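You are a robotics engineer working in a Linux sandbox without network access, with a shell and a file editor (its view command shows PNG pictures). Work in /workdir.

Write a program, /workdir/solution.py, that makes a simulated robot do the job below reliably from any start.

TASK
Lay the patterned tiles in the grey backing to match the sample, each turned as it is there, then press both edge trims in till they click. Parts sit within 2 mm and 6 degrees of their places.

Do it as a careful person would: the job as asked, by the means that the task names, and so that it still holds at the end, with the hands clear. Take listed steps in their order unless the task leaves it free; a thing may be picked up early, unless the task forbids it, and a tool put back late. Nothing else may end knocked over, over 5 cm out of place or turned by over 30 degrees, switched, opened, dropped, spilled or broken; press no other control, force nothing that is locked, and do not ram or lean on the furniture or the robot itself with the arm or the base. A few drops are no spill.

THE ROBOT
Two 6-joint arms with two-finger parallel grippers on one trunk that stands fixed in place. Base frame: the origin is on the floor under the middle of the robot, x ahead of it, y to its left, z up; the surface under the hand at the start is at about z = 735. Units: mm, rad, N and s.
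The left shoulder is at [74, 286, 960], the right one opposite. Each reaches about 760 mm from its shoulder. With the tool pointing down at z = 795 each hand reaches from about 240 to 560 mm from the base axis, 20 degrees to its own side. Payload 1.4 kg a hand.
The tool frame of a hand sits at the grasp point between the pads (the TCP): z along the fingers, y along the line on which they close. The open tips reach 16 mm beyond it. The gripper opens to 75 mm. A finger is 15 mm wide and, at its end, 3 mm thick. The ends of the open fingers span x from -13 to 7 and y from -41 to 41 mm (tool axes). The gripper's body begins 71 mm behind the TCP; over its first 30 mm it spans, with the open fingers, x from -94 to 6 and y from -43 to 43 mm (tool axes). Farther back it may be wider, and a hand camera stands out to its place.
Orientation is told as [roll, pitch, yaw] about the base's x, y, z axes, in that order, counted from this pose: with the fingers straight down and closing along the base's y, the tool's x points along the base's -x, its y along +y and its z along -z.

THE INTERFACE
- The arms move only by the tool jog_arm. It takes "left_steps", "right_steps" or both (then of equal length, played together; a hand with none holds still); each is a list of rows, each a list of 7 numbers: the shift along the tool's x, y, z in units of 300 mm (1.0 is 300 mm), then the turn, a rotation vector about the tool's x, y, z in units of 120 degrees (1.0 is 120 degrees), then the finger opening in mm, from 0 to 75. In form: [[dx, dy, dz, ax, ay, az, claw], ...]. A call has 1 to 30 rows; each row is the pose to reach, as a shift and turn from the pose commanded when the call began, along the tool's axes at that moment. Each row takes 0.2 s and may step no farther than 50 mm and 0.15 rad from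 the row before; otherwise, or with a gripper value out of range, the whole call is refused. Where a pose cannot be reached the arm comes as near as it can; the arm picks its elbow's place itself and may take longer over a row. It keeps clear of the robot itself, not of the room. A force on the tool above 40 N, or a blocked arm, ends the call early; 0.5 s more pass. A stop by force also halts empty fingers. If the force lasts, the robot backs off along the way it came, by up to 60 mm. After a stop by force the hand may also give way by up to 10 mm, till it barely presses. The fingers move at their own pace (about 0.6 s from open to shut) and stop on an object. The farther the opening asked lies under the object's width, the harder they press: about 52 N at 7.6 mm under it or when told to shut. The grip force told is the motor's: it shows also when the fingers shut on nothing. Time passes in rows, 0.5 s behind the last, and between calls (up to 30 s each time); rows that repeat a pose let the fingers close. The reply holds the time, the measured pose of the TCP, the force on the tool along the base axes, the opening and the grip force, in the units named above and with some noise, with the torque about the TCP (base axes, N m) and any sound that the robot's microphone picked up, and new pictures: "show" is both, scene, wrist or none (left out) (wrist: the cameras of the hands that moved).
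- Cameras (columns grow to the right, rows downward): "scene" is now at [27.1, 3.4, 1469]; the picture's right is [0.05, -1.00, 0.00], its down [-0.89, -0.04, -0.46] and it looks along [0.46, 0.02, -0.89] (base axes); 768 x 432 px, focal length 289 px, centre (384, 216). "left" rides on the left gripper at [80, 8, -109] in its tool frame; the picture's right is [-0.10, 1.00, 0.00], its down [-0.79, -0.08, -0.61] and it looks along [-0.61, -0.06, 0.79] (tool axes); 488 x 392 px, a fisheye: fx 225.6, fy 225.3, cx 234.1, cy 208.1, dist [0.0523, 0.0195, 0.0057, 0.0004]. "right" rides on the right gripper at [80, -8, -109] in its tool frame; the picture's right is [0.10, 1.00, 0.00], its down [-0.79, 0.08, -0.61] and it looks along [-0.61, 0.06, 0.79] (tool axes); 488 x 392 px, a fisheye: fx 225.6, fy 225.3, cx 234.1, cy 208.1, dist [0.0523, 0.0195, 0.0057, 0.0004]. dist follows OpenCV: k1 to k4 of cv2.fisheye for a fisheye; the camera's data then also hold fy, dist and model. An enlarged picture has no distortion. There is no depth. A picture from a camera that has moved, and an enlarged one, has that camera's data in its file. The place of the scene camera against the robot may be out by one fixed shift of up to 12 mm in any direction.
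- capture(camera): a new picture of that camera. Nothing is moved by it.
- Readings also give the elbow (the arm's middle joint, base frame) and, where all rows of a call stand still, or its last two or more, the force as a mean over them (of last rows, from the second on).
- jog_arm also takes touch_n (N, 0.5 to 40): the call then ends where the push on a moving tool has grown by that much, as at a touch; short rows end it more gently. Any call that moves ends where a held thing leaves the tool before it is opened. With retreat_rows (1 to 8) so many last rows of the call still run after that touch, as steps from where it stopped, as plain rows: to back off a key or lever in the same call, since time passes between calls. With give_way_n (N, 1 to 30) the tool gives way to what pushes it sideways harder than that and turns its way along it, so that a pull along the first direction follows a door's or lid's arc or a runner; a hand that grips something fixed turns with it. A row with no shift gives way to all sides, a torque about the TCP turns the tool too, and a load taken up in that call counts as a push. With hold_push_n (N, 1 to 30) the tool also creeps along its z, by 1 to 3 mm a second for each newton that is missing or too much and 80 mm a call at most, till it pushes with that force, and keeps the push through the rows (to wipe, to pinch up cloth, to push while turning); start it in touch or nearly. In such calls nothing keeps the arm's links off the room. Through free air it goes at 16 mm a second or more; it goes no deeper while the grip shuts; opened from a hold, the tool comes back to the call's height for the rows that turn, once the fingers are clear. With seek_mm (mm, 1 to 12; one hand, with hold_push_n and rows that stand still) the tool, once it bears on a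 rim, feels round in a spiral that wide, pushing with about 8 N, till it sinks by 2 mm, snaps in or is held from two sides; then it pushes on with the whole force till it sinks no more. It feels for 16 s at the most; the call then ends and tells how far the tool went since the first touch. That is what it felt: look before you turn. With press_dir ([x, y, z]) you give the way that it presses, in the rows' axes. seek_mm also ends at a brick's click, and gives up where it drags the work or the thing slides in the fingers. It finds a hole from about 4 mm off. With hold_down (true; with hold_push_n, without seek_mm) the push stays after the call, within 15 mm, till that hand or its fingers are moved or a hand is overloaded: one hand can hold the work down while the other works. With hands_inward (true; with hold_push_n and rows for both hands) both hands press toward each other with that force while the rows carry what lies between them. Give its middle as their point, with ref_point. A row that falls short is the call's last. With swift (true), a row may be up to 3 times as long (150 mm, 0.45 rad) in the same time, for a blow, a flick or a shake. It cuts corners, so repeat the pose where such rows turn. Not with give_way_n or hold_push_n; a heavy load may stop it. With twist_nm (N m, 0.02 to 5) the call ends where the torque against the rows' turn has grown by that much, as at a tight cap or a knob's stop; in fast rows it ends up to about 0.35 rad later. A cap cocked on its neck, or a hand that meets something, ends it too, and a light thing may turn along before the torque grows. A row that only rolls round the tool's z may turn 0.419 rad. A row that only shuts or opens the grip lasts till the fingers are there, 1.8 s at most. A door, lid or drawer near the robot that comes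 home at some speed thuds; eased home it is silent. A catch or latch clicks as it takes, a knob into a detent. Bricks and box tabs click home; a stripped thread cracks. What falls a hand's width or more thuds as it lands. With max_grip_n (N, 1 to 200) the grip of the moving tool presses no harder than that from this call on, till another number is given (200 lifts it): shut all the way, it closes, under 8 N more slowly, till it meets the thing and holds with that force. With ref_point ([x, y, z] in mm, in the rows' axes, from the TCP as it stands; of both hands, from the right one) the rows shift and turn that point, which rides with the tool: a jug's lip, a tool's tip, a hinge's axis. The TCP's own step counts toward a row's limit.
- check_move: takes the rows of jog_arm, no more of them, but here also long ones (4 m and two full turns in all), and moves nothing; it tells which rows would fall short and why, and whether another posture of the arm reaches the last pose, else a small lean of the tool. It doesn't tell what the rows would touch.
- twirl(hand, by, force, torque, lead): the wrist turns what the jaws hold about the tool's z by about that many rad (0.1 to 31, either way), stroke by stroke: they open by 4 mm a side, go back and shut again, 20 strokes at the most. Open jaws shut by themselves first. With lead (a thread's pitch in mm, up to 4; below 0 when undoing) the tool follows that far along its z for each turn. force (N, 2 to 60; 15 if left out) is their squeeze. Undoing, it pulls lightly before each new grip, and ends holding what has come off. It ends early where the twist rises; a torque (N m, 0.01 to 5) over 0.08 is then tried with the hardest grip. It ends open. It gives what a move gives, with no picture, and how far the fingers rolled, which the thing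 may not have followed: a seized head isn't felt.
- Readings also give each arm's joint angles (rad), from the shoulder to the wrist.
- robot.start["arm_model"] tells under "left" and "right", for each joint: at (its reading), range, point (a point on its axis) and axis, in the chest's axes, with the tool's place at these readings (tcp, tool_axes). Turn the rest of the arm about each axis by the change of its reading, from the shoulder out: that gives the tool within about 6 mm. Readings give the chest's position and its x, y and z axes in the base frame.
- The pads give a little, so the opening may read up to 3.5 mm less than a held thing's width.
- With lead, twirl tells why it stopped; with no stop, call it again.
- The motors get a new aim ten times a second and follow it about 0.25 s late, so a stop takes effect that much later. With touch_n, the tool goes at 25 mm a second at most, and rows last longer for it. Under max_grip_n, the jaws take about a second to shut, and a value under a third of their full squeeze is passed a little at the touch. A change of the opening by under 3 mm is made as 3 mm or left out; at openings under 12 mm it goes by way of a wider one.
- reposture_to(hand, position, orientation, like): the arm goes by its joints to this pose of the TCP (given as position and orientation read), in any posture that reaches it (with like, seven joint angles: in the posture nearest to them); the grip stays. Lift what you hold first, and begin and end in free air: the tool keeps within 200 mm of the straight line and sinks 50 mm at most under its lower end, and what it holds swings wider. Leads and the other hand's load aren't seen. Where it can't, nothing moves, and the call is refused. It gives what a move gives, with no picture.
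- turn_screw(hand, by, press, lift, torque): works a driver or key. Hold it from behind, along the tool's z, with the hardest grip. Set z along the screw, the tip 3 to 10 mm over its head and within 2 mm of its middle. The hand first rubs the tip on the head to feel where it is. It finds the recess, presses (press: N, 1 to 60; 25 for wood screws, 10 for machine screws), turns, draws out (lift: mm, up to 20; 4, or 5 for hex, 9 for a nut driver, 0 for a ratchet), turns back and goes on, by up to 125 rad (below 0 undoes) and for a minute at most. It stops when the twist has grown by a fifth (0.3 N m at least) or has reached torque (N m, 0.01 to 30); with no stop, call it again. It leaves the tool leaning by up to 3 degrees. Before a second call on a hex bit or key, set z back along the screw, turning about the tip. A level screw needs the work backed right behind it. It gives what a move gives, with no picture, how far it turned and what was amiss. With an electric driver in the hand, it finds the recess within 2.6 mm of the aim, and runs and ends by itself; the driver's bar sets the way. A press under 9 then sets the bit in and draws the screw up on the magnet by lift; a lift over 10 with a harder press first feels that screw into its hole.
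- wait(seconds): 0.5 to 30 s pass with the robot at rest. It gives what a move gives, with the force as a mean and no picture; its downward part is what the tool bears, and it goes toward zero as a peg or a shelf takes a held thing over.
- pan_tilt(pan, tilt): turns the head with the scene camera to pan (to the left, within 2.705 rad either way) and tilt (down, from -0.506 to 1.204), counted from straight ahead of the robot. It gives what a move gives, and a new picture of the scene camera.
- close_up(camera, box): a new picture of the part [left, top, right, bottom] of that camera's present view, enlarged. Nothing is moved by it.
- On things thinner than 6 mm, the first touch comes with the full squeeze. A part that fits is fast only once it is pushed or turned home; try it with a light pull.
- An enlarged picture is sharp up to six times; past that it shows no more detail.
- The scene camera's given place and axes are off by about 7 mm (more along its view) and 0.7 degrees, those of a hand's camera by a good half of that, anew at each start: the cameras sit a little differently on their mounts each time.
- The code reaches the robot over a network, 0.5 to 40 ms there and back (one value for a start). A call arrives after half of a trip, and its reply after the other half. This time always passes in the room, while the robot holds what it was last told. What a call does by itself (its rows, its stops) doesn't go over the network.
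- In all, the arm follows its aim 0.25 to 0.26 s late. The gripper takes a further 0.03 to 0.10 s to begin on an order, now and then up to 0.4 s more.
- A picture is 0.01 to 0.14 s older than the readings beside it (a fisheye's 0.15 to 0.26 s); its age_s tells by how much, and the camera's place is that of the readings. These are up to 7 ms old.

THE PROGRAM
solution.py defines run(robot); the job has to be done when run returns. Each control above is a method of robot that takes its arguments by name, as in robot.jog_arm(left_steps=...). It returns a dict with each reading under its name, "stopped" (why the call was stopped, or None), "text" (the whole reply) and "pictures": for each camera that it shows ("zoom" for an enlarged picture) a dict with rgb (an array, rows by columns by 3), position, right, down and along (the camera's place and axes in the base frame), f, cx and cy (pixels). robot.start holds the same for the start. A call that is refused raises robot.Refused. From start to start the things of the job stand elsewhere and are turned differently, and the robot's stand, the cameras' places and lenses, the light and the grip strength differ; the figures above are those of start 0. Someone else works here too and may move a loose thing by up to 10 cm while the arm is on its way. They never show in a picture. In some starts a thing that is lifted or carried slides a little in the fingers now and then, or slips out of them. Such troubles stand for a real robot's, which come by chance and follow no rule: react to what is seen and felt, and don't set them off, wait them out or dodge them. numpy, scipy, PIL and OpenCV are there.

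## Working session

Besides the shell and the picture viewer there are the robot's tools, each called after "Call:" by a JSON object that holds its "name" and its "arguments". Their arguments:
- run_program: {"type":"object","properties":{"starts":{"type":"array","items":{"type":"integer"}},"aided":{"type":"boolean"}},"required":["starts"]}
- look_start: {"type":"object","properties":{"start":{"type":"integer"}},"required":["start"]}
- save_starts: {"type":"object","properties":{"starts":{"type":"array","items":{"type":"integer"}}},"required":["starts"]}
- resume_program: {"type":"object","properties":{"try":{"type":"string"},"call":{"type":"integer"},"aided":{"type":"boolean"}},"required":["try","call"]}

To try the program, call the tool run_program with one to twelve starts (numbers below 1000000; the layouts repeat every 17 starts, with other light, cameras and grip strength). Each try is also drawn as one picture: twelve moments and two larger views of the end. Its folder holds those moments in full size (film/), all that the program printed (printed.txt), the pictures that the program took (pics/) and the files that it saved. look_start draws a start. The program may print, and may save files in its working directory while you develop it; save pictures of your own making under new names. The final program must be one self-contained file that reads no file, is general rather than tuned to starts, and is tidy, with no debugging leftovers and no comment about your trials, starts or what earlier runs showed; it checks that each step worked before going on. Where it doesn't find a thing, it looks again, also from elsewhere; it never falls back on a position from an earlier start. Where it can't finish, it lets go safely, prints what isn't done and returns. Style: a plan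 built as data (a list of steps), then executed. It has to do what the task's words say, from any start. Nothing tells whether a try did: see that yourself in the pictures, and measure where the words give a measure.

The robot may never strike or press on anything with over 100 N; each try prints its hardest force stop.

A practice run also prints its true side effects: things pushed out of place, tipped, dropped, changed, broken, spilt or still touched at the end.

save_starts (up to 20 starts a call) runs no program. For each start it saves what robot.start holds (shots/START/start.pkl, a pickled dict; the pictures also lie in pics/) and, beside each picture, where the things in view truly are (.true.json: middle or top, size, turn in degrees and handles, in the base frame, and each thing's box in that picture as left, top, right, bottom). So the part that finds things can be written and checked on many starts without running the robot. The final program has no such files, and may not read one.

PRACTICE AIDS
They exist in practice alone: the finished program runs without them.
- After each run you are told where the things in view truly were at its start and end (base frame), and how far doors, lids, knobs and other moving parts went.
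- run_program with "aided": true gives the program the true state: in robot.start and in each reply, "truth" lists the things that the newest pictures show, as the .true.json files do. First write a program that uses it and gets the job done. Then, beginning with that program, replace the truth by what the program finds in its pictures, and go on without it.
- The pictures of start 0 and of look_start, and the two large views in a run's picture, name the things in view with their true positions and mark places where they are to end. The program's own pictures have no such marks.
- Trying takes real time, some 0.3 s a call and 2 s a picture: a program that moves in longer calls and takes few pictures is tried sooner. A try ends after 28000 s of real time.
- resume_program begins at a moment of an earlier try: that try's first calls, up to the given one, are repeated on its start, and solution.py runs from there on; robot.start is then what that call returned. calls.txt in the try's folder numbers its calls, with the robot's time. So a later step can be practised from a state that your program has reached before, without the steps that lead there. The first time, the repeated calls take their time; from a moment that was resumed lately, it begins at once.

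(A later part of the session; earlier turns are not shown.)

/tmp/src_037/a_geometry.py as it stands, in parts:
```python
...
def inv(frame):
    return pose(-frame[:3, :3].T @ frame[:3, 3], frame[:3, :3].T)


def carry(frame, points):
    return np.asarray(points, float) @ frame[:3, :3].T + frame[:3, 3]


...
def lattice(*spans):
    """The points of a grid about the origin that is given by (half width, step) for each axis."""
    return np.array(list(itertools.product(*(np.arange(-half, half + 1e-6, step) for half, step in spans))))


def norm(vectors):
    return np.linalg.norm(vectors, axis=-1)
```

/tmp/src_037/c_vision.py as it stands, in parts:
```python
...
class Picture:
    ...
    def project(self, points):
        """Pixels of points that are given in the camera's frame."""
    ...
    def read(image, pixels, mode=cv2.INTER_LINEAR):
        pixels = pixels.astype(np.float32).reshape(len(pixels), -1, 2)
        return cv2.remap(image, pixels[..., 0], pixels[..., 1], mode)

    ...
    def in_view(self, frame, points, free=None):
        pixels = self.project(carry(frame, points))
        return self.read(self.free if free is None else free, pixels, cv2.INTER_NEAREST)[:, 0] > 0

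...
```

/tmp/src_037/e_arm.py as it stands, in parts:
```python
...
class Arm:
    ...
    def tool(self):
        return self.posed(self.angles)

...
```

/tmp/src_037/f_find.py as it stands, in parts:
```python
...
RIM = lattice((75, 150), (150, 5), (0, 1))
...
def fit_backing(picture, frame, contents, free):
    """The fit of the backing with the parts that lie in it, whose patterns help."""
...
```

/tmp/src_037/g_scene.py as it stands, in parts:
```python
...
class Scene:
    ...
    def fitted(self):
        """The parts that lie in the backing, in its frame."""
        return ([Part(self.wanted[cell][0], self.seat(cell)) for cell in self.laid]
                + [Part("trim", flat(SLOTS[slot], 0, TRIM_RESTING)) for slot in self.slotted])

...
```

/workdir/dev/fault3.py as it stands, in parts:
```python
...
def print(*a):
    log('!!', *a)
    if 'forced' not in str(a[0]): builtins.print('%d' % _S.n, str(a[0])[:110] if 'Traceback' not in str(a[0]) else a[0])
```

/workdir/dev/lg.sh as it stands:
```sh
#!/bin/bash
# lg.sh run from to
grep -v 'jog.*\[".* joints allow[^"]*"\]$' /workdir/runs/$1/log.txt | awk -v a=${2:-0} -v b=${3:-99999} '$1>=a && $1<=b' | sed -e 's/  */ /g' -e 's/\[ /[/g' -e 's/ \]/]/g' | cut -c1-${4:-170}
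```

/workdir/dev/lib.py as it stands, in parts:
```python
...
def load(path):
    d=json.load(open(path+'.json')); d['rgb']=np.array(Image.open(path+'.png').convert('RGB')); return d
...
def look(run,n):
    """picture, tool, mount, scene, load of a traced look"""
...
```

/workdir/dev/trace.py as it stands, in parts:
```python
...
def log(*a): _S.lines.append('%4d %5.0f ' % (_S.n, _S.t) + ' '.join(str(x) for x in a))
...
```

Call:
{"name": "run_program", "arguments": {"starts": [153,154,155,156,160,161,162,163], "aided": true}}

```text
start 153: the program ran to its end; ended at 690 s after 537 calls; force stops 0; side effects: none; picture: runs/038_start153/film.png
truly, at the start (base frame, mm): yellow patterned tile middle [435.0, -200.0, 759.0], turned 87.0 degrees; blue patterned tile middle [345.0, 250.0, 759.0], turned -93.0 degrees; green patterned tile middle [390.0, 340.0, 759.0], turned 177.0 degrees; blue patterned tile middle [390.0, -290.0, 759.0], turned -177.0 degrees; yellow patterned tile middle [435.0, 250.0, 759.0], turned -90.0 degrees; blue patterned tile middle [345.0, -200.0, 759.0], turned 3.0 degrees; yellow patterned tile middle [480.0, -290.0, 759.0], turned -93.0 degrees; green patterned tile middle [525.0, -200.0, 759.0], turned -180.0 degrees; yellow patterned tile middle [525.0, 250.0, 759.0], turned 93.0 degrees; blue patterned tile middle [480.0, 340.0, 759.0], turned 90.0 degrees; aluminium edge trim middle [270.0, 0.0, 757.0], turned -74.0 degrees; aluminium edge trim middle [591.0, -30.0, 757.0], turned -92.0 degrees; grey tile backing middle [415.0, 25.0, 758.0], turned -90.0 degrees; tiling kit board middle [515.0, 25.0, 745.0], turned -90.0 degrees; finished border sample middle [710.0, 25.0, 830.0], turned -90.0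 degrees; orange work t-shirt middle [410.0, -604.0, 776.0], its own corners (two of the hem, then the upper outer ends) [[274.0, -560.0, 737.0], [410.0, -586.0, 736.0], [324.0, -681.0, 738.0], [340.0, -525.0, 736.0]], the middle of its top edge [549.0, -613.0, 744.0], 13% lying open
truly, at the end (base frame, mm): yellow patterned tile middle [388.0, -29.0, 769.0], turned 90.0 degrees; blue patterned tile middle [442.0, 79.0, 769.0], turned -90.0 degrees; green patterned tile middle [442.0, 25.0, 769.0], turned -90.0 degrees; blue patterned tile middle [442.0, -29.0, 769.0], turned 0.0 degrees; yellow patterned tile middle [388.0, 79.0, 769.0], turned -180.0 degrees; blue patterned tile middle [388.0, -83.0, 769.0], turned -180.0 degrees; yellow patterned tile middle [442.0, -83.0, 769.0], turned -90.0 degrees; green patterned tile middle [388.0, 25.0, 769.0], turned 90.0 degrees; yellow patterned tile middle [442.0, 133.0, 769.0], turned 0.0 degrees; blue patterned tile middle [388.0, 133.0, 769.0], turned 90.0 degrees; aluminium edge trim middle [351.0, 25.0, 769.0], turned -90.0 degrees; aluminium edge trim middle [479.0, 25.0, 769.0], turned -90.0 degrees; orange work t-shirt middle [410.0, -604.0, 776.0], its own corners (two of the hem, then the upper outer ends) [[274.0, -560.0, 737.0], [410.0, -586.0, 736.0], [324.0, -681.0, 738.0], [340.0, -525.0, 736.0]], the middle of its top edge [549.0, -613.0, 744.0], 13% lying open
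457 press the far trim into its slot: the trim is not standing
537 The tiles are laid and both trims have clicked home.

start 154: the program ran to its end; ended at 967 s after 657 calls; force stops 0; side effects: none; picture: runs/038_start154/film.png
truly, at the start (base frame, mm): yellow patterned tile middle [385.0, -150.0, 759.0], turned 87.0 degrees; blue patterned tile middle [295.0, 300.0, 759.0], turned -93.0 degrees; green patterned tile middle [340.0, 390.0, 759.0], turned 177.0 degrees; blue patterned tile middle [340.0, -240.0, 759.0], turned -177.0 degrees; yellow patterned tile middle [385.0, 300.0, 759.0], turned -90.0 degrees; blue patterned tile middle [295.0, -150.0, 759.0], turned 3.0 degrees; yellow patterned tile middle [430.0, -240.0, 759.0], turned -93.0 degrees; green patterned tile middle [475.0, -150.0, 759.0], turned 180.0 degrees; yellow patterned tile middle [475.0, 300.0, 759.0], turned 93.0 degrees; blue patterned tile middle [430.0, 390.0, 759.0], turned 90.0 degrees; aluminium edge trim middle [223.0, -37.0, 757.0], turned -94.0 degrees; aluminium edge trim middle [554.0, -101.0, 757.0], turned 79.0 degrees; grey tile backing middle [365.0, 75.0, 758.0], turned -90.0 degrees; tiling kit board middle [465.0, 75.0, 745.0], turned -90.0 degrees; finished border sample middle [660.0, 75.0, 830.0], turned -90.0 degrees
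truly, at the end (base frame, mm): yellow patterned tile middle [338.0, 21.0, 769.0], turned 90.0 degrees; blue patterned tile middle [338.0, 183.0, 769.0], turned 90.0 degrees; green patterned tile middle [392.0, 75.0, 769.0], turned -90.0 degrees; blue patterned tile middle [338.0, -33.0, 769.0], turned 180.0 degrees; yellow patterned tile middle [392.0, 183.0, 769.0], turned 0.0 degrees; blue patterned tile middle [392.0, 21.0, 769.0], turned 0.0 degrees; yellow patterned tile middle [392.0, -33.0, 769.0], turned -90.0 degrees; green patterned tile middle [338.0, 75.0, 769.0], turned 90.0 degrees; yellow patterned tile middle [338.0, 129.0, 769.0], turned 180.0 degrees; blue patterned tile middle [392.0, 129.0, 769.0], turned -90.0 degrees; aluminium edge trim middle [301.0, 75.0, 769.0], turned -90.0 degrees; aluminium edge trim middle [429.0, 75.0, 769.0], turned 90.0 degrees; orange work t-shirt middle [360.0, -554.0, 776.0], its own corners (two of the hem, then the upper outer ends) [[224.0, -510.0, 737.0], [360.0, -536.0, 736.0], [274.0, -631.0, 738.0], [290.0, -475.0, 736.0]], the middle of its top edge [499.0, -563.0, 744.0], 13% lying open
363 press the near trim into its slot: the trim is not standing
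553 press the far trim into its slot: the trim is not standing
657 The tiles are laid and both trims have clicked home.

start 155: the program ran to its end; ended at 876 s after 636 calls; force stops 0; side effects: none; picture: runs/038_start155/film.png
truly, at the start (base frame, mm): yellow patterned tile middle [435.0, -100.0, 759.0], turned 87.0 degrees; blue patterned tile middle [345.0, 350.0, 759.0], turned -93.0 degrees; green patterned tile middle [390.0, 440.0, 759.0], turned 177.0 degrees; blue patterned tile middle [390.0, -190.0, 759.0], turned -177.0 degrees; yellow patterned tile middle [435.0, 350.0, 759.0], turned -90.0 degrees; blue patterned tile middle [345.0, -100.0, 759.0], turned 3.0 degrees; yellow patterned tile middle [480.0, -190.0, 759.0], turned -93.0 degrees; green patterned tile middle [525.0, -100.0, 759.0], turned -180.0 degrees; yellow patterned tile middle [525.0, 350.0, 759.0], turned 93.0 degrees; blue patterned tile middle [480.0, 440.0, 759.0], turned 90.0 degrees; aluminium edge trim middle [252.0, -24.0, 757.0], turned -91.0 degrees; aluminium edge trim middle [548.0, 76.0, 757.0], turned -94.0 degrees; grey tile backing middle [415.0, 125.0, 758.0], turned -90.0 degrees; tiling kit board middle [515.0, 125.0, 745.0], turned -90.0 degrees; orange work t-shirt middle [410.0, -504.0, 776.0], its own corners (two of the hem, then the upper outer ends) [[274.0, -460.0, 737.0], [410.0, -486.0, 736.0], [324.0, -581.0, 738.0], [340.0, -425.0, 736.0]], the middle of its top edge [549.0, -513.0, 744.0], 13% lying open; finished border sample middle [710.0, 125.0, 830.0], turned -90.0 degrees
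truly, at the end (base frame, mm): yellow patterned tile middle [389.0, 70.0, 769.0], turned 90.0 degrees; blue patterned tile middle [442.0, 71.0, 769.0], turned 0.0 degrees; green patterned tile middle [442.0, 125.0, 769.0], turned -90.0 degrees; blue patterned tile middle [388.0, 17.0, 769.0], turned 180.0 degrees; yellow patterned tile middle [442.0, 233.0, 769.0], turned 0.0 degrees; blue patterned tile middle [388.0, 233.0, 769.0], turned 90.0 degrees; yellow patterned tile middle [442.0, 17.0, 769.0], turned -90.0 degrees; green patterned tile middle [388.0, 125.0, 769.0], turned 90.0 degrees; yellow patterned tile middle [388.0, 179.0, 769.0], turned -180.0 degrees; blue patterned tile middle [442.0, 178.0, 769.0], turned -90.0 degrees; aluminium edge trim middle [351.0, 125.0, 769.0], turned -90.0 degrees; aluminium edge trim middle [479.0, 125.0, 769.0], turned -90.0 degrees; orange work t-shirt middle [410.0, -504.0, 776.0], its own corners (two of the hem, then the upper outer ends) [[274.0, -460.0, 737.0], [410.0, -486.0, 736.0], [324.0, -581.0, 738.0], [340.0, -425.0, 736.0]], the middle of its top edge [549.0, -513.0, 744.0], 13% lying open; grey tile backing middle [415.0, 125.0, 758.0], turned -90.0 degrees
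383 press the near trim into its slot: the trim is not standing
525 press the far trim into its slot: the trim is not standing
636 The tiles are laid and both trims have clicked home.

start 156: the program ran to its end; ended at 2885 s after 1476 calls; force stops 0; side effects: none; picture: runs/038_start156/film.png
truly, at the start (base frame, mm): yellow patterned tile middle [485.0, -100.0, 759.0], turned 87.0 degrees; blue patterned tile middle [395.0, 350.0, 759.0], turned -93.0 degrees; green patterned tile middle [440.0, 440.0, 759.0], turned 177.0 degrees; blue patterned tile middle [440.0, -190.0, 759.0], turned -177.0 degrees; yellow patterned tile middle [485.0, 350.0, 759.0], turned -90.0 degrees; blue patterned tile middle [395.0, -100.0, 759.0], turned 3.0 degrees; yellow patterned tile middle [530.0, -190.0, 759.0], turned -93.0 degrees; green patterned tile middle [575.0, -100.0, 759.0], turned -180.0 degrees; yellow patterned tile middle [575.0, 350.0, 759.0], turned 93.0 degrees; blue patterned tile middle [530.0, 440.0, 759.0], turned 90.0 degrees; aluminium edge trim middle [595.0, 125.0, 757.0], turned -90.0 degrees; aluminium edge trim middle [659.0, 100.0, 757.0], turned -89.0 degrees; grey tile backing middle [465.0, 125.0, 758.0], turned -90.0 degrees; orange work t-shirt middle [460.0, -504.0, 776.0], its own corners (two of the hem, then the upper outer ends) [[324.0, -460.0, 737.0], [460.0, -486.0, 736.0], [374.0, -581.0, 738.0], [390.0, -425.0, 736.0]], the middle of its top edge [599.0, -513.0, 744.0], 13% lying open; tiling kit board middle [565.0, 125.0, 745.0], turned -90.0 degrees
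truly, at the end (base frame, mm): yellow patterned tile middle [454.0, 84.0, 769.0], turned 82.0 degrees; blue patterned tile middle [522.0, 183.0, 769.0], turned -97.0 degrees; green patterned tile middle [461.0, 137.0, 769.0], turned 83.0 degrees; blue patterned tile middle [447.0, 30.0, 769.0], turned 173.0 degrees; yellow patterned tile middle [529.0, 237.0, 769.0], turned -7.0 degrees; blue patterned tile middle [508.0, 77.0, 769.0], turned -8.0 degrees; yellow patterned tile middle [501.0, 23.0, 769.0], turned -97.0 degrees; green patterned tile middle [515.0, 131.0, 769.0], turned -97.0 degrees; yellow patterned tile middle [468.0, 191.0, 769.0], turned 172.0 degrees; blue patterned tile middle [475.0, 245.0, 769.0], turned 83.0 degrees; aluminium edge trim middle [424.0, 142.0, 769.0], turned -97.0 degrees; aluminium edge trim middle [464.0, 138.0, 778.0], turned -96.0 degrees; orange work t-shirt middle [460.0, -504.0, 776.0], its own corners (two of the hem, then the upper outer ends) [[324.0, -460.0, 737.0], [460.0, -486.0, 736.0], [374.0, -581.0, 738.0], [390.0, -425.0, 736.0]], the middle of its top edge [599.0, -513.0, 744.0], 13% lying open; grey tile backing middle [487.0, 134.0, 758.0], turned -97.0 degrees
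185 lay the tile in row 2, column 3: the right arm stopped in row 9 (right hand): the held thing left the tool; th
394 press the near trim into its slot: the trim is not standing
523 press the far trim into its slot: the trim is not standing
679 press the far trim into its slot: the backing is not to be seen from here
860 press the far trim into its slot: the trim cannot be got by its head
1034 press the far trim into its slot: the backing is not to be seen from here
1039 press the far trim into its slot: the backing is not to be seen from here
1191 press the far trim into its slot: the backing is not to be seen from here
1228 press the far trim into its slot: the backing is not to be seen from here
1239 press the far trim into its slot: the backing is not to be seen from here
1275 press the far trim into its slot: the backing is not to be seen from here
1286 press the far trim into its slot: the backing is not to be seen from here
1468 press the far trim into its slot: the trim cannot be got by its head
1471 put back what is held: the left arm stopped in row 11 (left hand): the held thing left the tool; the commanded
1476 Not done: press the far trim into its slot; make the far trim click; check the finished panel

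start 160: the program ran to its end; ended at 979 s after 658 calls; force stops 0; side effects: none; picture: runs/038_start160/film.png
truly, at the start (base frame, mm): yellow patterned tile middle [435.0, -250.0, 759.0], turned 87.0 degrees; blue patterned tile middle [345.0, 200.0, 759.0], turned -93.0 degrees; green patterned tile middle [390.0, 290.0, 759.0], turned 177.0 degrees; blue patterned tile middle [390.0, -340.0, 759.0], turned -177.0 degrees; yellow patterned tile middle [435.0, 200.0, 759.0], turned -90.0 degrees; blue patterned tile middle [345.0, -250.0, 759.0], turned 3.0 degrees; yellow patterned tile middle [480.0, -340.0, 759.0], turned -93.0 degrees; green patterned tile middle [525.0, -250.0, 759.0], turned -180.0 degrees; yellow patterned tile middle [525.0, 200.0, 759.0], turned 93.0 degrees; blue patterned tile middle [480.0, 290.0, 759.0], turned 90.0 degrees; aluminium edge trim middle [545.0, -25.0, 757.0], turned -90.0 degrees; aluminium edge trim middle [590.0, -25.0, 757.0], turned -90.0 degrees; grey tile backing middle [415.0, -25.0, 758.0], turned -90.0 degrees; tiling kit board middle [515.0, -25.0, 745.0], turned -90.0 degrees
truly, at the end (base frame, mm): yellow patterned tile middle [387.0, -79.0, 769.0], turned 90.0 degrees; blue patterned tile middle [388.0, 83.0, 769.0], turned 90.0 degrees; green patterned tile middle [387.0, -25.0, 769.0], turned 90.0 degrees; blue patterned tile middle [442.0, -79.0, 769.0], turned 0.0 degrees; yellow patterned tile middle [388.0, 29.0, 769.0], turned 180.0 degrees; blue patterned tile middle [387.0, -133.0, 769.0], turned 180.0 degrees; yellow patterned tile middle [442.0, -133.0, 769.0], turned -90.0 degrees; green patterned tile middle [442.0, -25.0, 769.0], turned -90.0 degrees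; yellow patterned tile middle [442.0, 83.0, 769.0], turned 0.0 degrees; blue patterned tile middle [442.0, 29.0, 769.0], turned -90.0 degrees; aluminium edge trim middle [415.0, -27.0, 778.0], turned -90.0 degrees; aluminium edge trim middle [590.0, -25.0, 757.0], turned -90.0 degrees; orange work t-shirt middle [410.0, -654.0, 776.0], its own corners (two of the hem, then the upper outer ends) [[274.0, -610.0, 737.0], [410.0, -636.0, 736.0], [324.0, -731.0, 738.0], [340.0, -575.0, 736.0]], the middle of its top edge [549.0, -663.0, 744.0], 13% lying open
76 lay the tile in row 2, column 1: the right arm stopped in row 4 (right hand): the held thing left the tool; th
258 lay the tile in row 2, column 3: the right arm stopped in row 10 (right hand): the held thing left the tool; t
303 lay the tile in row 1, column 4: the left arm stopped in row 8 (left hand): the held thing left the tool; the 
498 press the near trim into its slot: the trim is not where it was
512 press the near trim into its slot: the trim is not where it was
528 press the near trim into its slot: the trim is not where it was
544 press the near trim into its slot: the trim is not where it was
560 press the near trim into its slot: the trim is not where it was
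576 press the near trim into its slot: the trim is not where it was
592 press the near trim into its slot: the trim is not where it was
606 press the near trim into its slot: the trim is not where it was
622 press the near trim into its slot: the trim is not where it was
638 press the near trim into its slot: the trim is not where it was
654 press the near trim into its slot: the trim is not where it was
658 Not done: press the near trim into its slot; make the near trim click; press the far trim into its slot; make

start 161: the program ran to its end; ended at 924 s after 654 calls; force stops 0; side effects: none; picture: runs/038_start161/film.png
truly, at the start (base frame, mm): yellow patterned tile middle [385.0, -200.0, 759.0], turned 87.0 degrees; blue patterned tile middle [295.0, 250.0, 759.0], turned -93.0 degrees; green patterned tile middle [340.0, 340.0, 759.0], turned 177.0 degrees; blue patterned tile middle [340.0, -290.0, 759.0], turned -177.0 degrees; yellow patterned tile middle [385.0, 250.0, 759.0], turned -90.0 degrees; blue patterned tile middle [295.0, -200.0, 759.0], turned 3.0 degrees; yellow patterned tile middle [430.0, -290.0, 759.0], turned -93.0 degrees; green patterned tile middle [475.0, -200.0, 759.0], turned -180.0 degrees; yellow patterned tile middle [475.0, 250.0, 759.0], turned 93.0 degrees; blue patterned tile middle [430.0, 340.0, 759.0], turned 90.0 degrees; aluminium edge trim middle [495.0, 25.0, 757.0], turned -90.0 degrees; aluminium edge trim middle [540.0, 25.0, 757.0], turned -90.0 degrees; grey tile backing middle [365.0, 25.0, 758.0], turned -90.0 degrees; tiling kit board middle [465.0, 25.0, 745.0], turned -90.0 degrees; finished border sample middle [660.0, 25.0, 830.0], turned -90.0 degrees; orange work t-shirt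 middle [360.0, -604.0, 776.0], its own corners (two of the hem, then the upper outer ends) [[224.0, -560.0, 737.0], [360.0, -586.0, 736.0], [274.0, -681.0, 738.0], [290.0, -525.0, 736.0]], the middle of its top edge [499.0, -613.0, 744.0], 13% lying open
truly, at the end (base frame, mm): yellow patterned tile middle [339.0, -29.0, 769.0], turned 90.0 degrees; blue patterned tile middle [338.0, 133.0, 769.0], turned 90.0 degrees; green patterned tile middle [392.0, 25.0, 769.0], turned -90.0 degrees; blue patterned tile middle [338.0, -83.0, 769.0], turned -180.0 degrees; yellow patterned tile middle [393.0, 133.0, 769.0], turned 0.0 degrees; blue patterned tile middle [392.0, -29.0, 769.0], turned 0.0 degrees; yellow patterned tile middle [392.0, -83.0, 769.0], turned -90.0 degrees; green patterned tile middle [338.0, 24.0, 769.0], turned 90.0 degrees; yellow patterned tile middle [338.0, 79.0, 769.0], turned -180.0 degrees; blue patterned tile middle [392.0, 79.0, 769.0], turned -90.0 degrees; aluminium edge trim middle [301.0, 25.0, 769.0], turned -90.0 degrees; aluminium edge trim middle [429.0, 25.0, 769.0], turned -90.0 degrees; orange work t-shirt middle [360.0, -604.0, 776.0], its own corners (two of the hem, then the upper outer ends) [[224.0, -560.0, 737.0], [360.0, -586.0, 736.0], [274.0, -681.0, 738.0], [290.0, -525.0, 736.0]], the middle of its top edge [499.0, -613.0, 744.0], 13% lying open
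519 press the far trim into its slot: the trim is not standing
654 The tiles are laid and both trims have clicked home.

start 162: the program ran to its end; ended at 831 s after 642 calls; force stops 0; side effects: none; picture: runs/038_start162/film.png
truly, at the start (base frame, mm): yellow patterned tile middle [385.0, -100.0, 759.0], turned 87.0 degrees; blue patterned tile middle [295.0, 350.0, 759.0], turned -93.0 degrees; green patterned tile middle [340.0, 440.0, 759.0], turned 177.0 degrees; blue patterned tile middle [340.0, -190.0, 759.0], turned -177.0 degrees; yellow patterned tile middle [385.0, 350.0, 759.0], turned -90.0 degrees; blue patterned tile middle [295.0, -100.0, 759.0], turned 3.0 degrees; yellow patterned tile middle [430.0, -190.0, 759.0], turned -93.0 degrees; green patterned tile middle [475.0, -100.0, 759.0], turned -180.0 degrees; yellow patterned tile middle [475.0, 350.0, 759.0], turned 93.0 degrees; blue patterned tile middle [430.0, 440.0, 759.0], turned 90.0 degrees; aluminium edge trim middle [495.0, 125.0, 757.0], turned -90.0 degrees; aluminium edge trim middle [540.0, 125.0, 757.0], turned -90.0 degrees; grey tile backing middle [365.0, 125.0, 758.0], turned -90.0 degrees; tiling kit board middle [465.0, 125.0, 745.0], turned -90.0 degrees; finished border sample middle [660.0, 125.0, 830.0], turned -90.0 degrees; orange work t-shirt middle [360.0, -504.0, 776.0], its own corners (two of the hem, then the upper outer ends) [[224.0, -460.0, 737.0], [360.0, -486.0, 736.0], [274.0, -581.0, 738.0], [290.0, -425.0, 736.0]], the middle of its top edge [499.0, -513.0, 744.0], 13% lying open
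truly, at the end (base frame, mm): yellow patterned tile middle [338.0, 71.0, 769.0], turned 90.0 degrees; blue patterned tile middle [392.0, 71.0, 769.0], turned 0.0 degrees; green patterned tile middle [338.0, 125.0, 769.0], turned 90.0 degrees; blue patterned tile middle [338.0, 17.0, 769.0], turned 180.0 degrees; yellow patterned tile middle [338.0, 179.0, 769.0], turned -180.0 degrees; blue patterned tile middle [392.0, 179.0, 769.0], turned -90.0 degrees; yellow patterned tile middle [392.0, 17.0, 769.0], turned -90.0 degrees; green patterned tile middle [392.0, 125.0, 769.0], turned -90.0 degrees; yellow patterned tile middle [392.0, 233.0, 769.0], turned 0.0 degrees; blue patterned tile middle [338.0, 233.0, 769.0], turned 90.0 degrees; aluminium edge trim middle [301.0, 125.0, 769.0], turned -90.0 degrees; aluminium edge trim middle [429.0, 125.0, 769.0], turned -90.0 degrees; orange work t-shirt middle [360.0, -504.0, 776.0], its own corners (two of the hem, then the upper outer ends) [[224.0, -460.0, 737.0], [360.0, -486.0, 736.0], [274.0, -581.0, 738.0], [290.0, -425.0, 736.0]], the middle of its top edge [499.0, -513.0, 744.0], 13% lying open; grey tile backing middle [365.0, 125.0, 758.0], turned -90.0 degrees
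148 lay the tile in row 2, column 2: the left arm stopped in row 7 (left hand): the held thing left the tool; the 
206 lay the tile in row 1, column 3: the right arm stopped in row 12 (right hand): the held thing left the tool; t
535 press the far trim into its slot: the trim is not standing
642 The tiles are laid and both trims have clicked home.

start 163: the program ran to its end; ended at 864 s after 607 calls; force stops 0; side effects: none; picture: runs/038_start163/film.png
truly, at the start (base frame, mm): yellow patterned tile middle [335.0, -100.0, 759.0], turned 87.0 degrees; blue patterned tile middle [245.0, 350.0, 759.0], turned -93.0 degrees; green patterned tile middle [290.0, 440.0, 759.0], turned 177.0 degrees; blue patterned tile middle [290.0, -190.0, 759.0], turned -177.0 degrees; yellow patterned tile middle [335.0, 350.0, 759.0], turned -90.0 degrees; blue patterned tile middle [245.0, -100.0, 759.0], turned 3.0 degrees; yellow patterned tile middle [380.0, -190.0, 759.0], turned -93.0 degrees; green patterned tile middle [425.0, -100.0, 759.0], turned -180.0 degrees; yellow patterned tile middle [425.0, 350.0, 759.0], turned 93.0 degrees; blue patterned tile middle [380.0, 440.0, 759.0], turned 90.0 degrees; aluminium edge trim middle [445.0, 125.0, 757.0], turned -90.0 degrees; aluminium edge trim middle [490.0, 125.0, 757.0], turned -90.0 degrees; grey tile backing middle [315.0, 125.0, 758.0], turned -90.0 degrees; tiling kit board middle [415.0, 125.0, 745.0], turned -90.0 degrees; finished border sample middle [610.0, 125.0, 830.0], turned -90.0 degrees
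truly, at the end (base frame, mm): yellow patterned tile middle [288.0, 71.0, 769.0], turned 90.0 degrees; blue patterned tile middle [288.0, 233.0, 769.0], turned 90.0 degrees; green patterned tile middle [342.0, 125.0, 769.0], turned -90.0 degrees; blue patterned tile middle [288.0, 17.0, 769.0], turned -180.0 degrees; yellow patterned tile middle [342.0, 233.0, 769.0], turned 0.0 degrees; blue patterned tile middle [342.0, 72.0, 769.0], turned 0.0 degrees; yellow patterned tile middle [342.0, 17.0, 769.0], turned -90.0 degrees; green patterned tile middle [289.0, 125.0, 769.0], turned 90.0 degrees; yellow patterned tile middle [289.0, 180.0, 769.0], turned -180.0 degrees; blue patterned tile middle [342.0, 179.0, 769.0], turned -90.0 degrees; aluminium edge trim middle [251.0, 125.0, 769.0], turned -90.0 degrees; aluminium edge trim middle [379.0, 125.0, 769.0], turned -90.0 degrees; orange work t-shirt middle [310.0, -504.0, 776.0], its own corners (two of the hem, then the upper outer ends) [[174.0, -460.0, 737.0], [310.0, -486.0, 736.0], [224.0, -581.0, 738.0], [240.0, -425.0, 736.0]], the middle of its top edge [449.0, -513.0, 744.0], 13% lying open; grey tile backing middle [315.0, 125.0, 758.0], turned -90.0 degrees; tiling kit board middle [415.0, 125.0, 745.0], turned -90.0 degrees
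358 press the near trim into its slot: the trim is not standing
499 press the far trim into its slot: the trim is not standing
607 The tiles are laid and both trims have clicked home.
```

```bash
cd /workdir; cp dev/solution_037.py solution.py; grep -n "FAULT" runs/038_start160/log.txt; dev/lg.sh 038_start160 470 530 150 | grep -v " kit "
```

```text
312: 479   635 FAULT trim [   9.9   -1.4   44.2   19.6   -0.2 -178.8]
 470 620 jog right F [-7.3 -2.3 -0.3] gap 24.9 []
 471 620 trim 0.92 [-0.2 0.3 0. 0. 0. -0.1]
 475 625 close
 477 628 held gap 9.9 F [0.4 0.1 -0.9]
 479 635 FAULT trim [9.9 -1.4 44.2 19.6 -0.2 -178.8]
 481 638 !! press the near trim into its slot: forced drop
 481 638 recover
 487 645 spot [11.1 -1.2 45.4 -178.8] None
 487 645 scan right [5. -4. 140.] missing {'trim': 1} loose 1
 489 650 spot [11.1 -1.2 45.4 -178.8] [-4.4 -1.2 29. -179.4]
 489 650 scan right [6. -5. 135.] missing {} loose 2
 489 650 take trim stray [-4. -1. 29.] left head 1 lean [-0. -0.] off 44
 492 663 spot [-4.4 -1.2 29. 0.6] None
 492 663 trim 0.82 NO
 494 665 spot [-4.4 -1.2 29. 0.6] None
 494 665 trim 0.82 NO
 496 667 spot [-4.4 -1.2 29. 0.6] None
 496 667 trim 0.82 NO
 498 670 spot [-4.4 -1.2 29. 0.6] None
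 498 670 trim 0.82 NO
 498 670 !! press the near trim into its slot: the trim is not where it was
 498 670 recover
 503 676 spot [-4.4 -1.2 29. 0.6] [-1.9 -1.2 29. 0.6]
 503 676 scan left [-35. 24. 137.] missing {} loose 2
 503 676 take trim stray [-2. -1. 29.] right head -179 lean [-0. -0.] off 44
 506 688 spot [-1.9 -1.2 29. -179.4] None
 506 688 trim 0.82 NO
 508 690 spot [-1.9 -1.2 29. -179.4] None
 508 690 trim 0.82 NO
 510 692 spot [-1.9 -1.2 29. -179.4] None
 510 692 trim 0.82 NO
 512 696 spot [-1.9 -1.2 29. -179.4] None
 512 696 trim 0.82 NO
 512 696 !! press the near trim into its slot: the trim is not where it was
 512 696 recover
 517 702 spot [-1.9 -1.2 29. -179.4] None
 517 702 scan right [-1. -0. 136.] missing {'trim': 1} loose 1
 519 707 spot [-1.9 -1.2 29. -179.4] [-4.4 -1.2 29. -179.9]
 519 707 scan right [1. -1. 137.] missing {} loose 2
 519 707 take trim stray [-4. -1. 29.] left head 0 lean [-0. 9.9] off 38
 522 720 spot [-4.4 -1.2 29. 0.1] None
 522 720 trim 0.80 NO
 524 721 spot [-4.4 -1.2 29. 0.1] None
 524 721 trim 0.80 NO
 526 724 spot [-4.4 -1.2 29. 0.1] None
 526 724 trim 0.80 NO
 528 727 spot [-4.4 -1.2 29. 0.1] None
 528 727 trim 0.80 NO
 528 727 !! press the near trim into its slot: the trim is not where it was
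 528 727 recover
```

```bash
cd /workdir; dev/lg.sh 038_start156 490 720 150 | grep -v " kit \|jog" | head -120
```

```text
 490 648 let go
 491 650 STEP make the near trim click
 491 650 STEP press the far trim into its slot
 491 650 take trim [190. -25. 3.] left head 2 lean [-21.4 9.4] off 38
 493 654 trim 0.75 [2.5 1.2 0. -0. 0. -0.2]
 495 656 trim 0.76 [1.4 0.1 0. 0. 0. 0.3]
 502 664 close
 504 667 held gap 10.1 F [0. -0.4 -1.]
 506 672 FAULT trim [139.7 -17.9 46.5 0.4 -26.9 0.7]
 507 673 TRUTH aluminium edge trim [617. 111. 756.] -90.0 84
 508 675 !! press the far trim into its slot: forced drop
 508 675 recover
 514 682 spot [143.2 -19. 53.4 1.1] [147.6 -10.9 3. 0.7]
 514 682 scan left [34. 17. 142.] missing {} loose 1
 514 682 take trim stray [148. -11. 3.] left head 1 lean [-11.9 9.8] off 58
 516 685 spot [147.6 -10.9 3. 0.7] [150.1 -10.3 3. 0.2]
 516 685 trim 0.76 [2.5 0.5 0. 0. 0. -0.5]
 518 687 spot [150.1 -10.3 3. 0.2] [150.1 -10.3 3. 0.2]
 518 687 trim 0.76 [0. 0. 0. 0. 0. 0.]
 522 692 close
 523 694 !! press the far trim into its slot: the trim is not standing
 523 694 recover
 526 698 take trim stray lying [150. -10. -7.] left head 0 lean [-9.4 19.6] off 59
 528 700 spot [150.1 -10.3 -7. 0.2] [151.2 -13.8 -7. 0.2]
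 528 700 trim 0.76 [1. -3.5 0. 0. 0. 0.]
 531 703 spot [151.2 -13.8 -7. 0.2] [150.7 -13.8 -7. 0.2]
 531 703 trim 0.76 [-0.5 0. 0. 0. 0. 0.]
 532 705 close
 534 709 TRUTH aluminium edge trim [613. 112. 771.] -92.0 80
 534 709 held gap 20.0 F [0.5 -0.1 -3.4]
 534 709 hand over 1 flanks
 534 709 meeting [0. 0. 65. -11.8 -43.9 -28.4] [0. 67.8 -1.5 -35. 0.]
 547 736 grip right 0 0.0 F [0.9 -0.1 -0.3]
 548 737 grip right 45 45.5 F [-0.5 -1. -0.7]
 550 746 handed left flanks 19.7
 550 746 hand over -1 flanks
 550 746 meeting [0. 0. 65. -9.2 34.2 29.1] [0. 67. -3.1 -20. 0.]
 560 768 grip right 0 0.0 F [0.7 0.8 -0.3]
 561 769 grip right 45 44.7 F [0.3 0.2 -0.6]
 563 778 handed left flanks 19.7
 563 778 hand over 1 flanks
 563 778 meeting [-50. -50. 65. -14.4 -53.7 -27.6] [0. 67. -3.1 -20. 0.]
 574 803 grip right 0 0.0 F [-0.6 0.2 -0.3]
 575 804 grip right 45 44.7 F [1. 0.6 0.1]
 577 812 handed left flanks 19.7
 577 812 hand over -1 flanks
 577 812 meeting [0. -50. 65. -9.2 34.2 29.1] [0. 67. -3.1 -20. 0.]
 587 836 grip right 0 0.0 F [0. 0.2 0.]
 588 837 grip right 45 45.5 F [-0.5 0.1 -0.1]
 590 846 handed left flanks 19.7
 590 846 hand over 1 flanks
 590 846 meeting [0. 0. 65. -14.4 -53.7 -27.6] [0. 67.8 -1.5 -35. 0.]
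 603 872 grip right 0 0.0 F [0.8 0.2 -0.7]
 604 873 grip right 45 44.7 F [0.1 0.6 0.5]
 606 882 handed left flanks 19.7
 606 882 hand over -1 flanks
 606 882 meeting [-50. -50. 65. -11.8 43.9 28.4] [0. 67. -3.1 -20. 0.]
 615 904 grip right 0 0.0 F [-1.3 -0.3 -0.2]
 616 905 grip right 45 44.7 F [-0.9 -1. 0.1]
 618 914 handed left flanks 19.7
 618 914 hand over 1 flanks
 618 914 meeting [-50. -100. 65. -14.4 -53.7 -27.6] [0. 67. -3.1 -20. 0.]
 632 941 grip right 0 0.0 F [1. -0.1 0.1]
 633 942 grip right 45 44.7 F [-0.3 0.1 -0.3]
 635 950 handed left flanks 19.7
 635 950 hand over -1 flanks
 635 950 meeting [-50. 0. 65. -11.8 43.9 28.4] [0. 67. -3.1 -20. 0.]
 649 978 grip right 0 0.0 F [0. -0.1 -0.6]
 650 980 grip right 45 45.5 F [0.8 0.8 0.4]
 652 989 handed left flanks 19.7
 652 989 hand over 1 flanks
 652 989 meeting [0. -50. 65. -11.8 -43.9 -28.4] [0. 67.8 -1.5 -35. 0.]
 664 1012 grip right 0 0.0 F [-2.3 -0.8 0.3]
 665 1014 grip right 45 44.9 F [-1. -0.1 0.3]
 667 1022 handed left flanks 19.7
 667 1022 hand over -1 flanks
 667 1022 meeting [-50. -100. 65. -11.8 43.9 28.4] [0. 67. -3.1 -20. 0.]
 676 1044 grip right 45 44.9 F [-1. -0.4 -0.3]
 679 1054 !! press the far trim into its slot: the backing is not to be seen from here
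 679 1054 recover
 681 1056 hand over 1 flanks
 681 1056 meeting [-100. 0. 65. -11.8 -43.9 -28.4] [0. 67. -3.1 -20. 0.]
 693 1080 grip right 0 0.0 F [-1.9 -0.6 -0.8]
 694 1082 grip right 45 45.5 F [-0.4 -0.9 -0.3]
 696 1090 handed left flanks 19.7
 696 1090 hand over -1 flanks
 696 1090 meeting [-50. 0. 65. -9.2 34.2 29.1] [0. 67. -3.1 -20. 0.]
 706 1112 grip right 0 0.0 F [0.3 0.5 -0.8]
 707 1113 grip right 45 44.7 F [0. -0.1 -0.3]
 709 1122 handed left flanks 19.7
 709 1122 hand over 1 flanks
 709 1122 meeting [0. -50. 65. -14.4 -53.7 -27.6] [0. 67.8 -1.5 -35. 0.]
```

```bash
cd /workdir; cat dev/show.py; python3 dev/show.py 038_start160 3 487 489 492 494 496 506
```

```text
exec(open('dev/lib.py').read())
run=sys.argv[1]; ims=[]
for n in sys.argv[3:]:
    p,tool,mount,sc,ld=look(run,int(n)); im=np.clip(p.rgb,0,255).astype(np.uint8); s=520/im.shape[1]; im=cv2.resize(im,None,fx=s,fy=s,interpolation=cv2.INTER_AREA if s<1 else cv2.INTER_CUBIC); cv2.putText(im,n,(5,20),0,.7,(255,0,0),2); ims.append(im)
grid(ims,int(sys.argv[2]))
```

View /tmp/m.png

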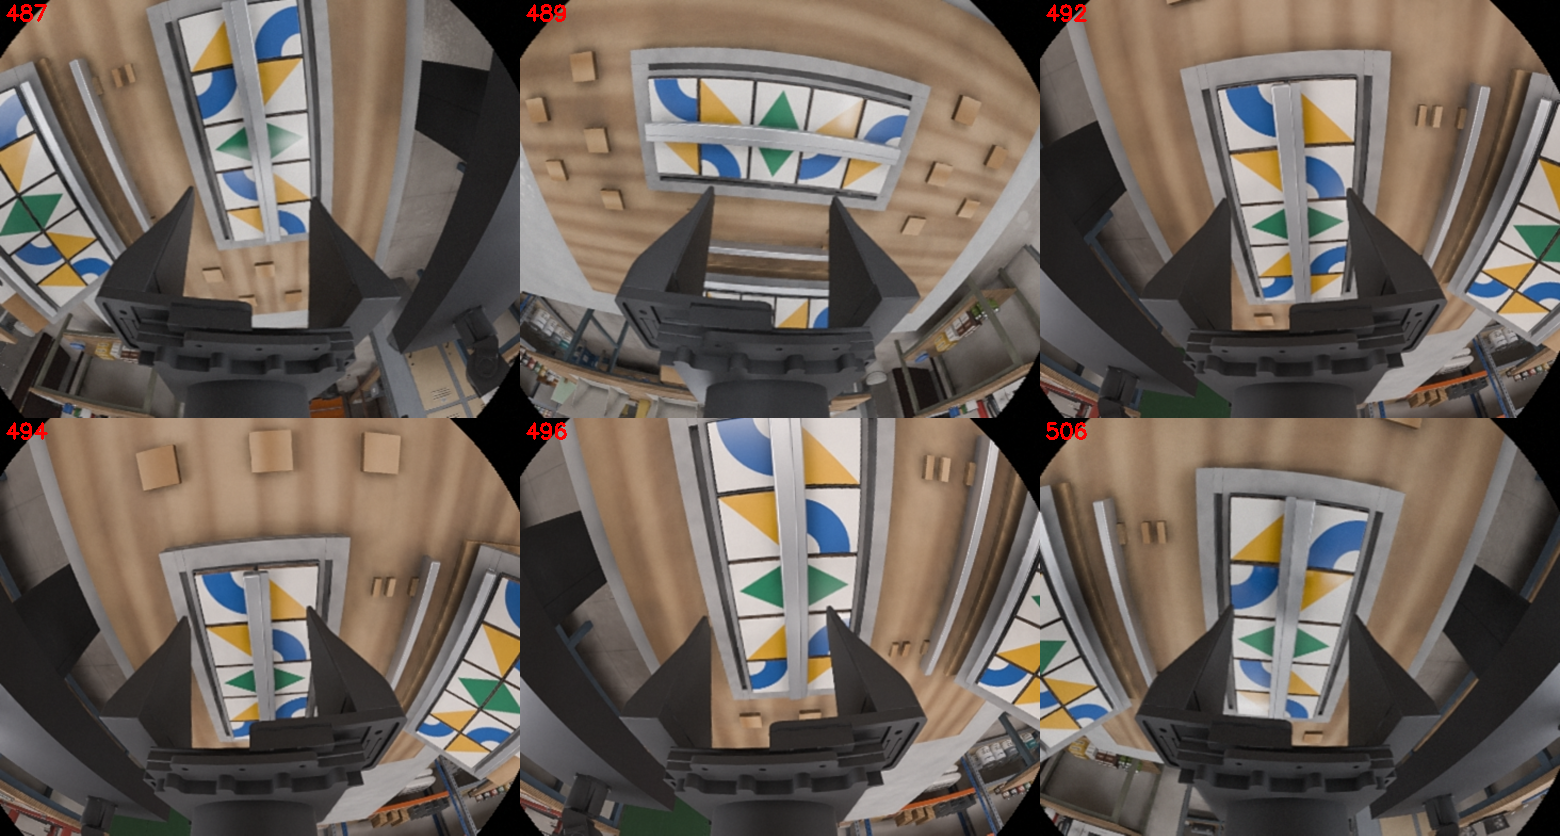

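```bash
cd /workdir; cat > /tmp/t21.py <<'EOF'
exec(open('dev/lib.py').read())
from multiprocessing import Pool
cv2.setNumThreads(1)
def one(run):
    out=[]
    L=[l for l in pickle.load(open(f'runs/{run}/trace.pkl','rb'))[0]]
    ns=[int(l.split()[0]) for l in open(f'runs/{run}/log.txt') if '    spot' in l]
    for n in sorted(set(ns))[:14]:
        try: p,tool,mount,sc,ld=look(run,n)
        except KeyError: continue
        eye=tool@mount
        fit=fit_backing(p,inv(eye)@sc.kit,sc.fitted(),p.free)
        if fit.support<0.6: continue
        kit=fit.frame
        marks=lattice((0,1),(132,3),(0,1))+Z*7.6
        marks,rim=(q[p.in_view(kit,q)] for q in (marks,RIM))
        if min(len(marks),len(rim))<10: continue
        shade,white=(p.read(p.rgb,p.project(carry(kit,q)))[:,0] for q in (marks,rim)); shade/=np.median(white,axis=0)+1
        lv=shade.mean(axis=1)
        out.append((run,n,len(marks),round(float(norm(kit[:3,3]))),np.percentile(lv,[10,50,90]).round(2).tolist()))
    return out
if __name__=='__main__':
    runs=sorted(x.split('/')[-2] for x in _g.glob('runs/0[23]*/trace.pkl'))
    runs=[r for r in runs if '    spot' in open(f'runs/{r}/log.txt').read()]
    print(len(runs))
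    with Pool(2) as P: R=sum(P.map(one,runs),[])
    print(len(R)); med=np.array([r[4][1] for r in R]); print(np.histogram(med,np.arange(0,1.5,.1)))
    print(np.histogram([r[4][2] for r in R],np.arange(0,1.5,.1))[0])
    for r in R:
        if r[4][1]>0.62: print(r)
EOF
python3 /tmp/t21.py 2>&1 | tail -70; ls /tmp/t*.py
```

```text
('028_start106', 461, 62, 219, [0.76, 0.93, 1.01])
('028_start109', 571, 55, 269, [0.77, 0.89, 1.0])
('028_start109', 573, 70, 246, [0.93, 1.13, 1.3])
('028_start109', 584, 70, 298, [1.04, 1.16, 1.39])
('028_start109', 587, 88, 276, [0.67, 0.81, 0.94])
('028_start109', 599, 63, 280, [0.83, 1.01, 1.2])
('028_start126', 601, 62, 236, [0.63, 0.71, 1.05])
('028_start126', 615, 52, 239, [0.77, 0.88, 1.06])
('028_start127', 513, 58, 278, [0.64, 0.76, 0.83])
('028_start127', 518, 81, 254, [0.81, 0.91, 1.24])
('028_start127', 528, 49, 288, [0.82, 0.87, 0.99])
('028_start127', 531, 69, 263, [0.79, 0.94, 1.43])
('028_start129', 523, 54, 279, [0.89, 1.04, 1.27])
('028_start129', 525, 79, 253, [0.87, 1.21, 1.43])
('028_start129', 533, 44, 289, [0.86, 0.98, 1.2])
('028_start87', 428, 44, 191, [0.38, 0.65, 0.75])
('028_start87', 582, 58, 222, [0.75, 0.87, 0.98])
('028_start88', 435, 88, 260, [1.01, 1.05, 1.16])
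('028_start88', 437, 89, 243, [0.9, 0.97, 1.02])
('028_start88', 440, 81, 203, [0.86, 0.91, 1.06])
('028_start88', 449, 78, 244, [0.91, 0.97, 1.04])
('028_start88', 451, 69, 210, [0.78, 0.86, 0.97])
('028_start88', 554, 34, 271, [0.68, 0.74, 0.82])
('028_start88', 568, 32, 278, [0.8, 0.89, 0.97])
('028_start94', 386, 89, 263, [0.94, 0.97, 1.01])
('028_start94', 388, 89, 244, [0.86, 0.89, 0.98])
('028_start94', 390, 89, 218, [0.82, 0.86, 0.89])
('028_start94', 398, 66, 261, [0.89, 0.95, 1.01])
('028_start94', 401, 58, 224, [0.68, 0.89, 0.93])
('028_start94', 515, 89, 251, [0.58, 0.69, 0.81])
('033_start132', 422, 53, 237, [0.71, 0.78, 0.87])
('033_start132', 433, 45, 231, [0.73, 0.78, 0.83])
('033_start132', 464, 89, 248, [0.35, 0.65, 0.88])
('033_start3002', 492, 62, 293, [0.72, 0.95, 1.14])
('034_start120', 492, 34, 341, [0.56, 0.65, 0.78])
('034_start120', 497, 36, 177, [0.56, 0.67, 0.8])
('038_start153', 450, 32, 323, [0.55, 0.64, 0.7])
('038_start153', 452, 50, 299, [0.92, 1.1, 1.26])
('038_start153', 462, 39, 326, [0.64, 0.72, 0.78])
('038_start153', 464, 46, 309, [0.64, 0.76, 0.82])
('038_start154', 354, 70, 301, [0.51, 0.63, 0.84])
('038_start156', 387, 88, 264, [1.02, 1.05, 1.18])
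('038_start156', 389, 84, 246, [0.93, 0.98, 1.05])
('038_start156', 391, 78, 210, [0.89, 0.93, 1.06])
('038_start156', 399, 73, 251, [0.92, 0.95, 1.02])
('038_start156', 401, 64, 215, [0.81, 0.9, 0.97])
('038_start156', 516, 49, 262, [0.61, 0.67, 0.75])
('038_start156', 518, 54, 238, [0.76, 0.91, 1.08])
('038_start156', 531, 57, 239, [0.65, 0.78, 1.11])
('038_start160', 487, 89, 265, [0.96, 1.03, 1.24])
('038_start160', 489, 89, 259, [1.02, 1.14, 1.21])
('038_start160', 492, 82, 248, [0.88, 0.96, 1.03])
('038_start160', 494, 62, 284, [0.9, 0.96, 1.06])
('038_start160', 496, 87, 214, [0.94, 1.02, 1.24])
('038_start160', 498, 43, 330, [0.91, 0.95, 1.01])
('038_start160', 503, 89, 274, [1.04, 1.09, 1.15])
('038_start160', 506, 80, 249, [0.97, 1.17, 1.22])
('038_start160', 508, 61, 287, [0.99, 1.17, 1.23])
('038_start160', 510, 83, 209, [0.94, 1.02, 1.17])
('038_start160', 512, 41, 333, [1.13, 1.14, 1.22])
('038_start160', 517, 89, 261, [0.95, 1.0, 1.23])
('038_start160', 519, 89, 262, [1.02, 1.13, 1.19])
('038_start160', 522, 89, 248, [0.84, 0.91, 1.0])
('038_start161', 516, 56, 217, [0.7, 0.77, 0.86])
('038_start161', 526, 46, 223, [0.81, 0.87, 0.97])
('038_start163', 348, 85, 252, [0.8, 0.86, 0.94])
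('038_start163', 351, 89, 244, [0.93, 1.08, 1.15])
('038_start163', 353, 80, 204, [0.94, 1.1, 1.17])
('038_start163', 366, 69, 242, [0.9, 0.99, 1.04])
('038_start163', 368, 64, 204, [0.91, 0.98, 1.09])
/tmp/t1.py
/tmp/t10.py
/tmp/t11.py
/tmp/t12.py
/tmp/t13.py
/tmp/t14.py
/tmp/t15.py
/tmp/t16.py
/tmp/t17.py
/tmp/t18.py
/tmp/t19.py
/tmp/t2.py
/tmp/t20.py
/tmp/t21.py
/tmp/t3.py
/tmp/t4.py
/tmp/t5.py
/tmp/t6.py
/tmp/t7.py
/tmp/t8.py
/tmp/t9.py
/tmp/trace.py
```

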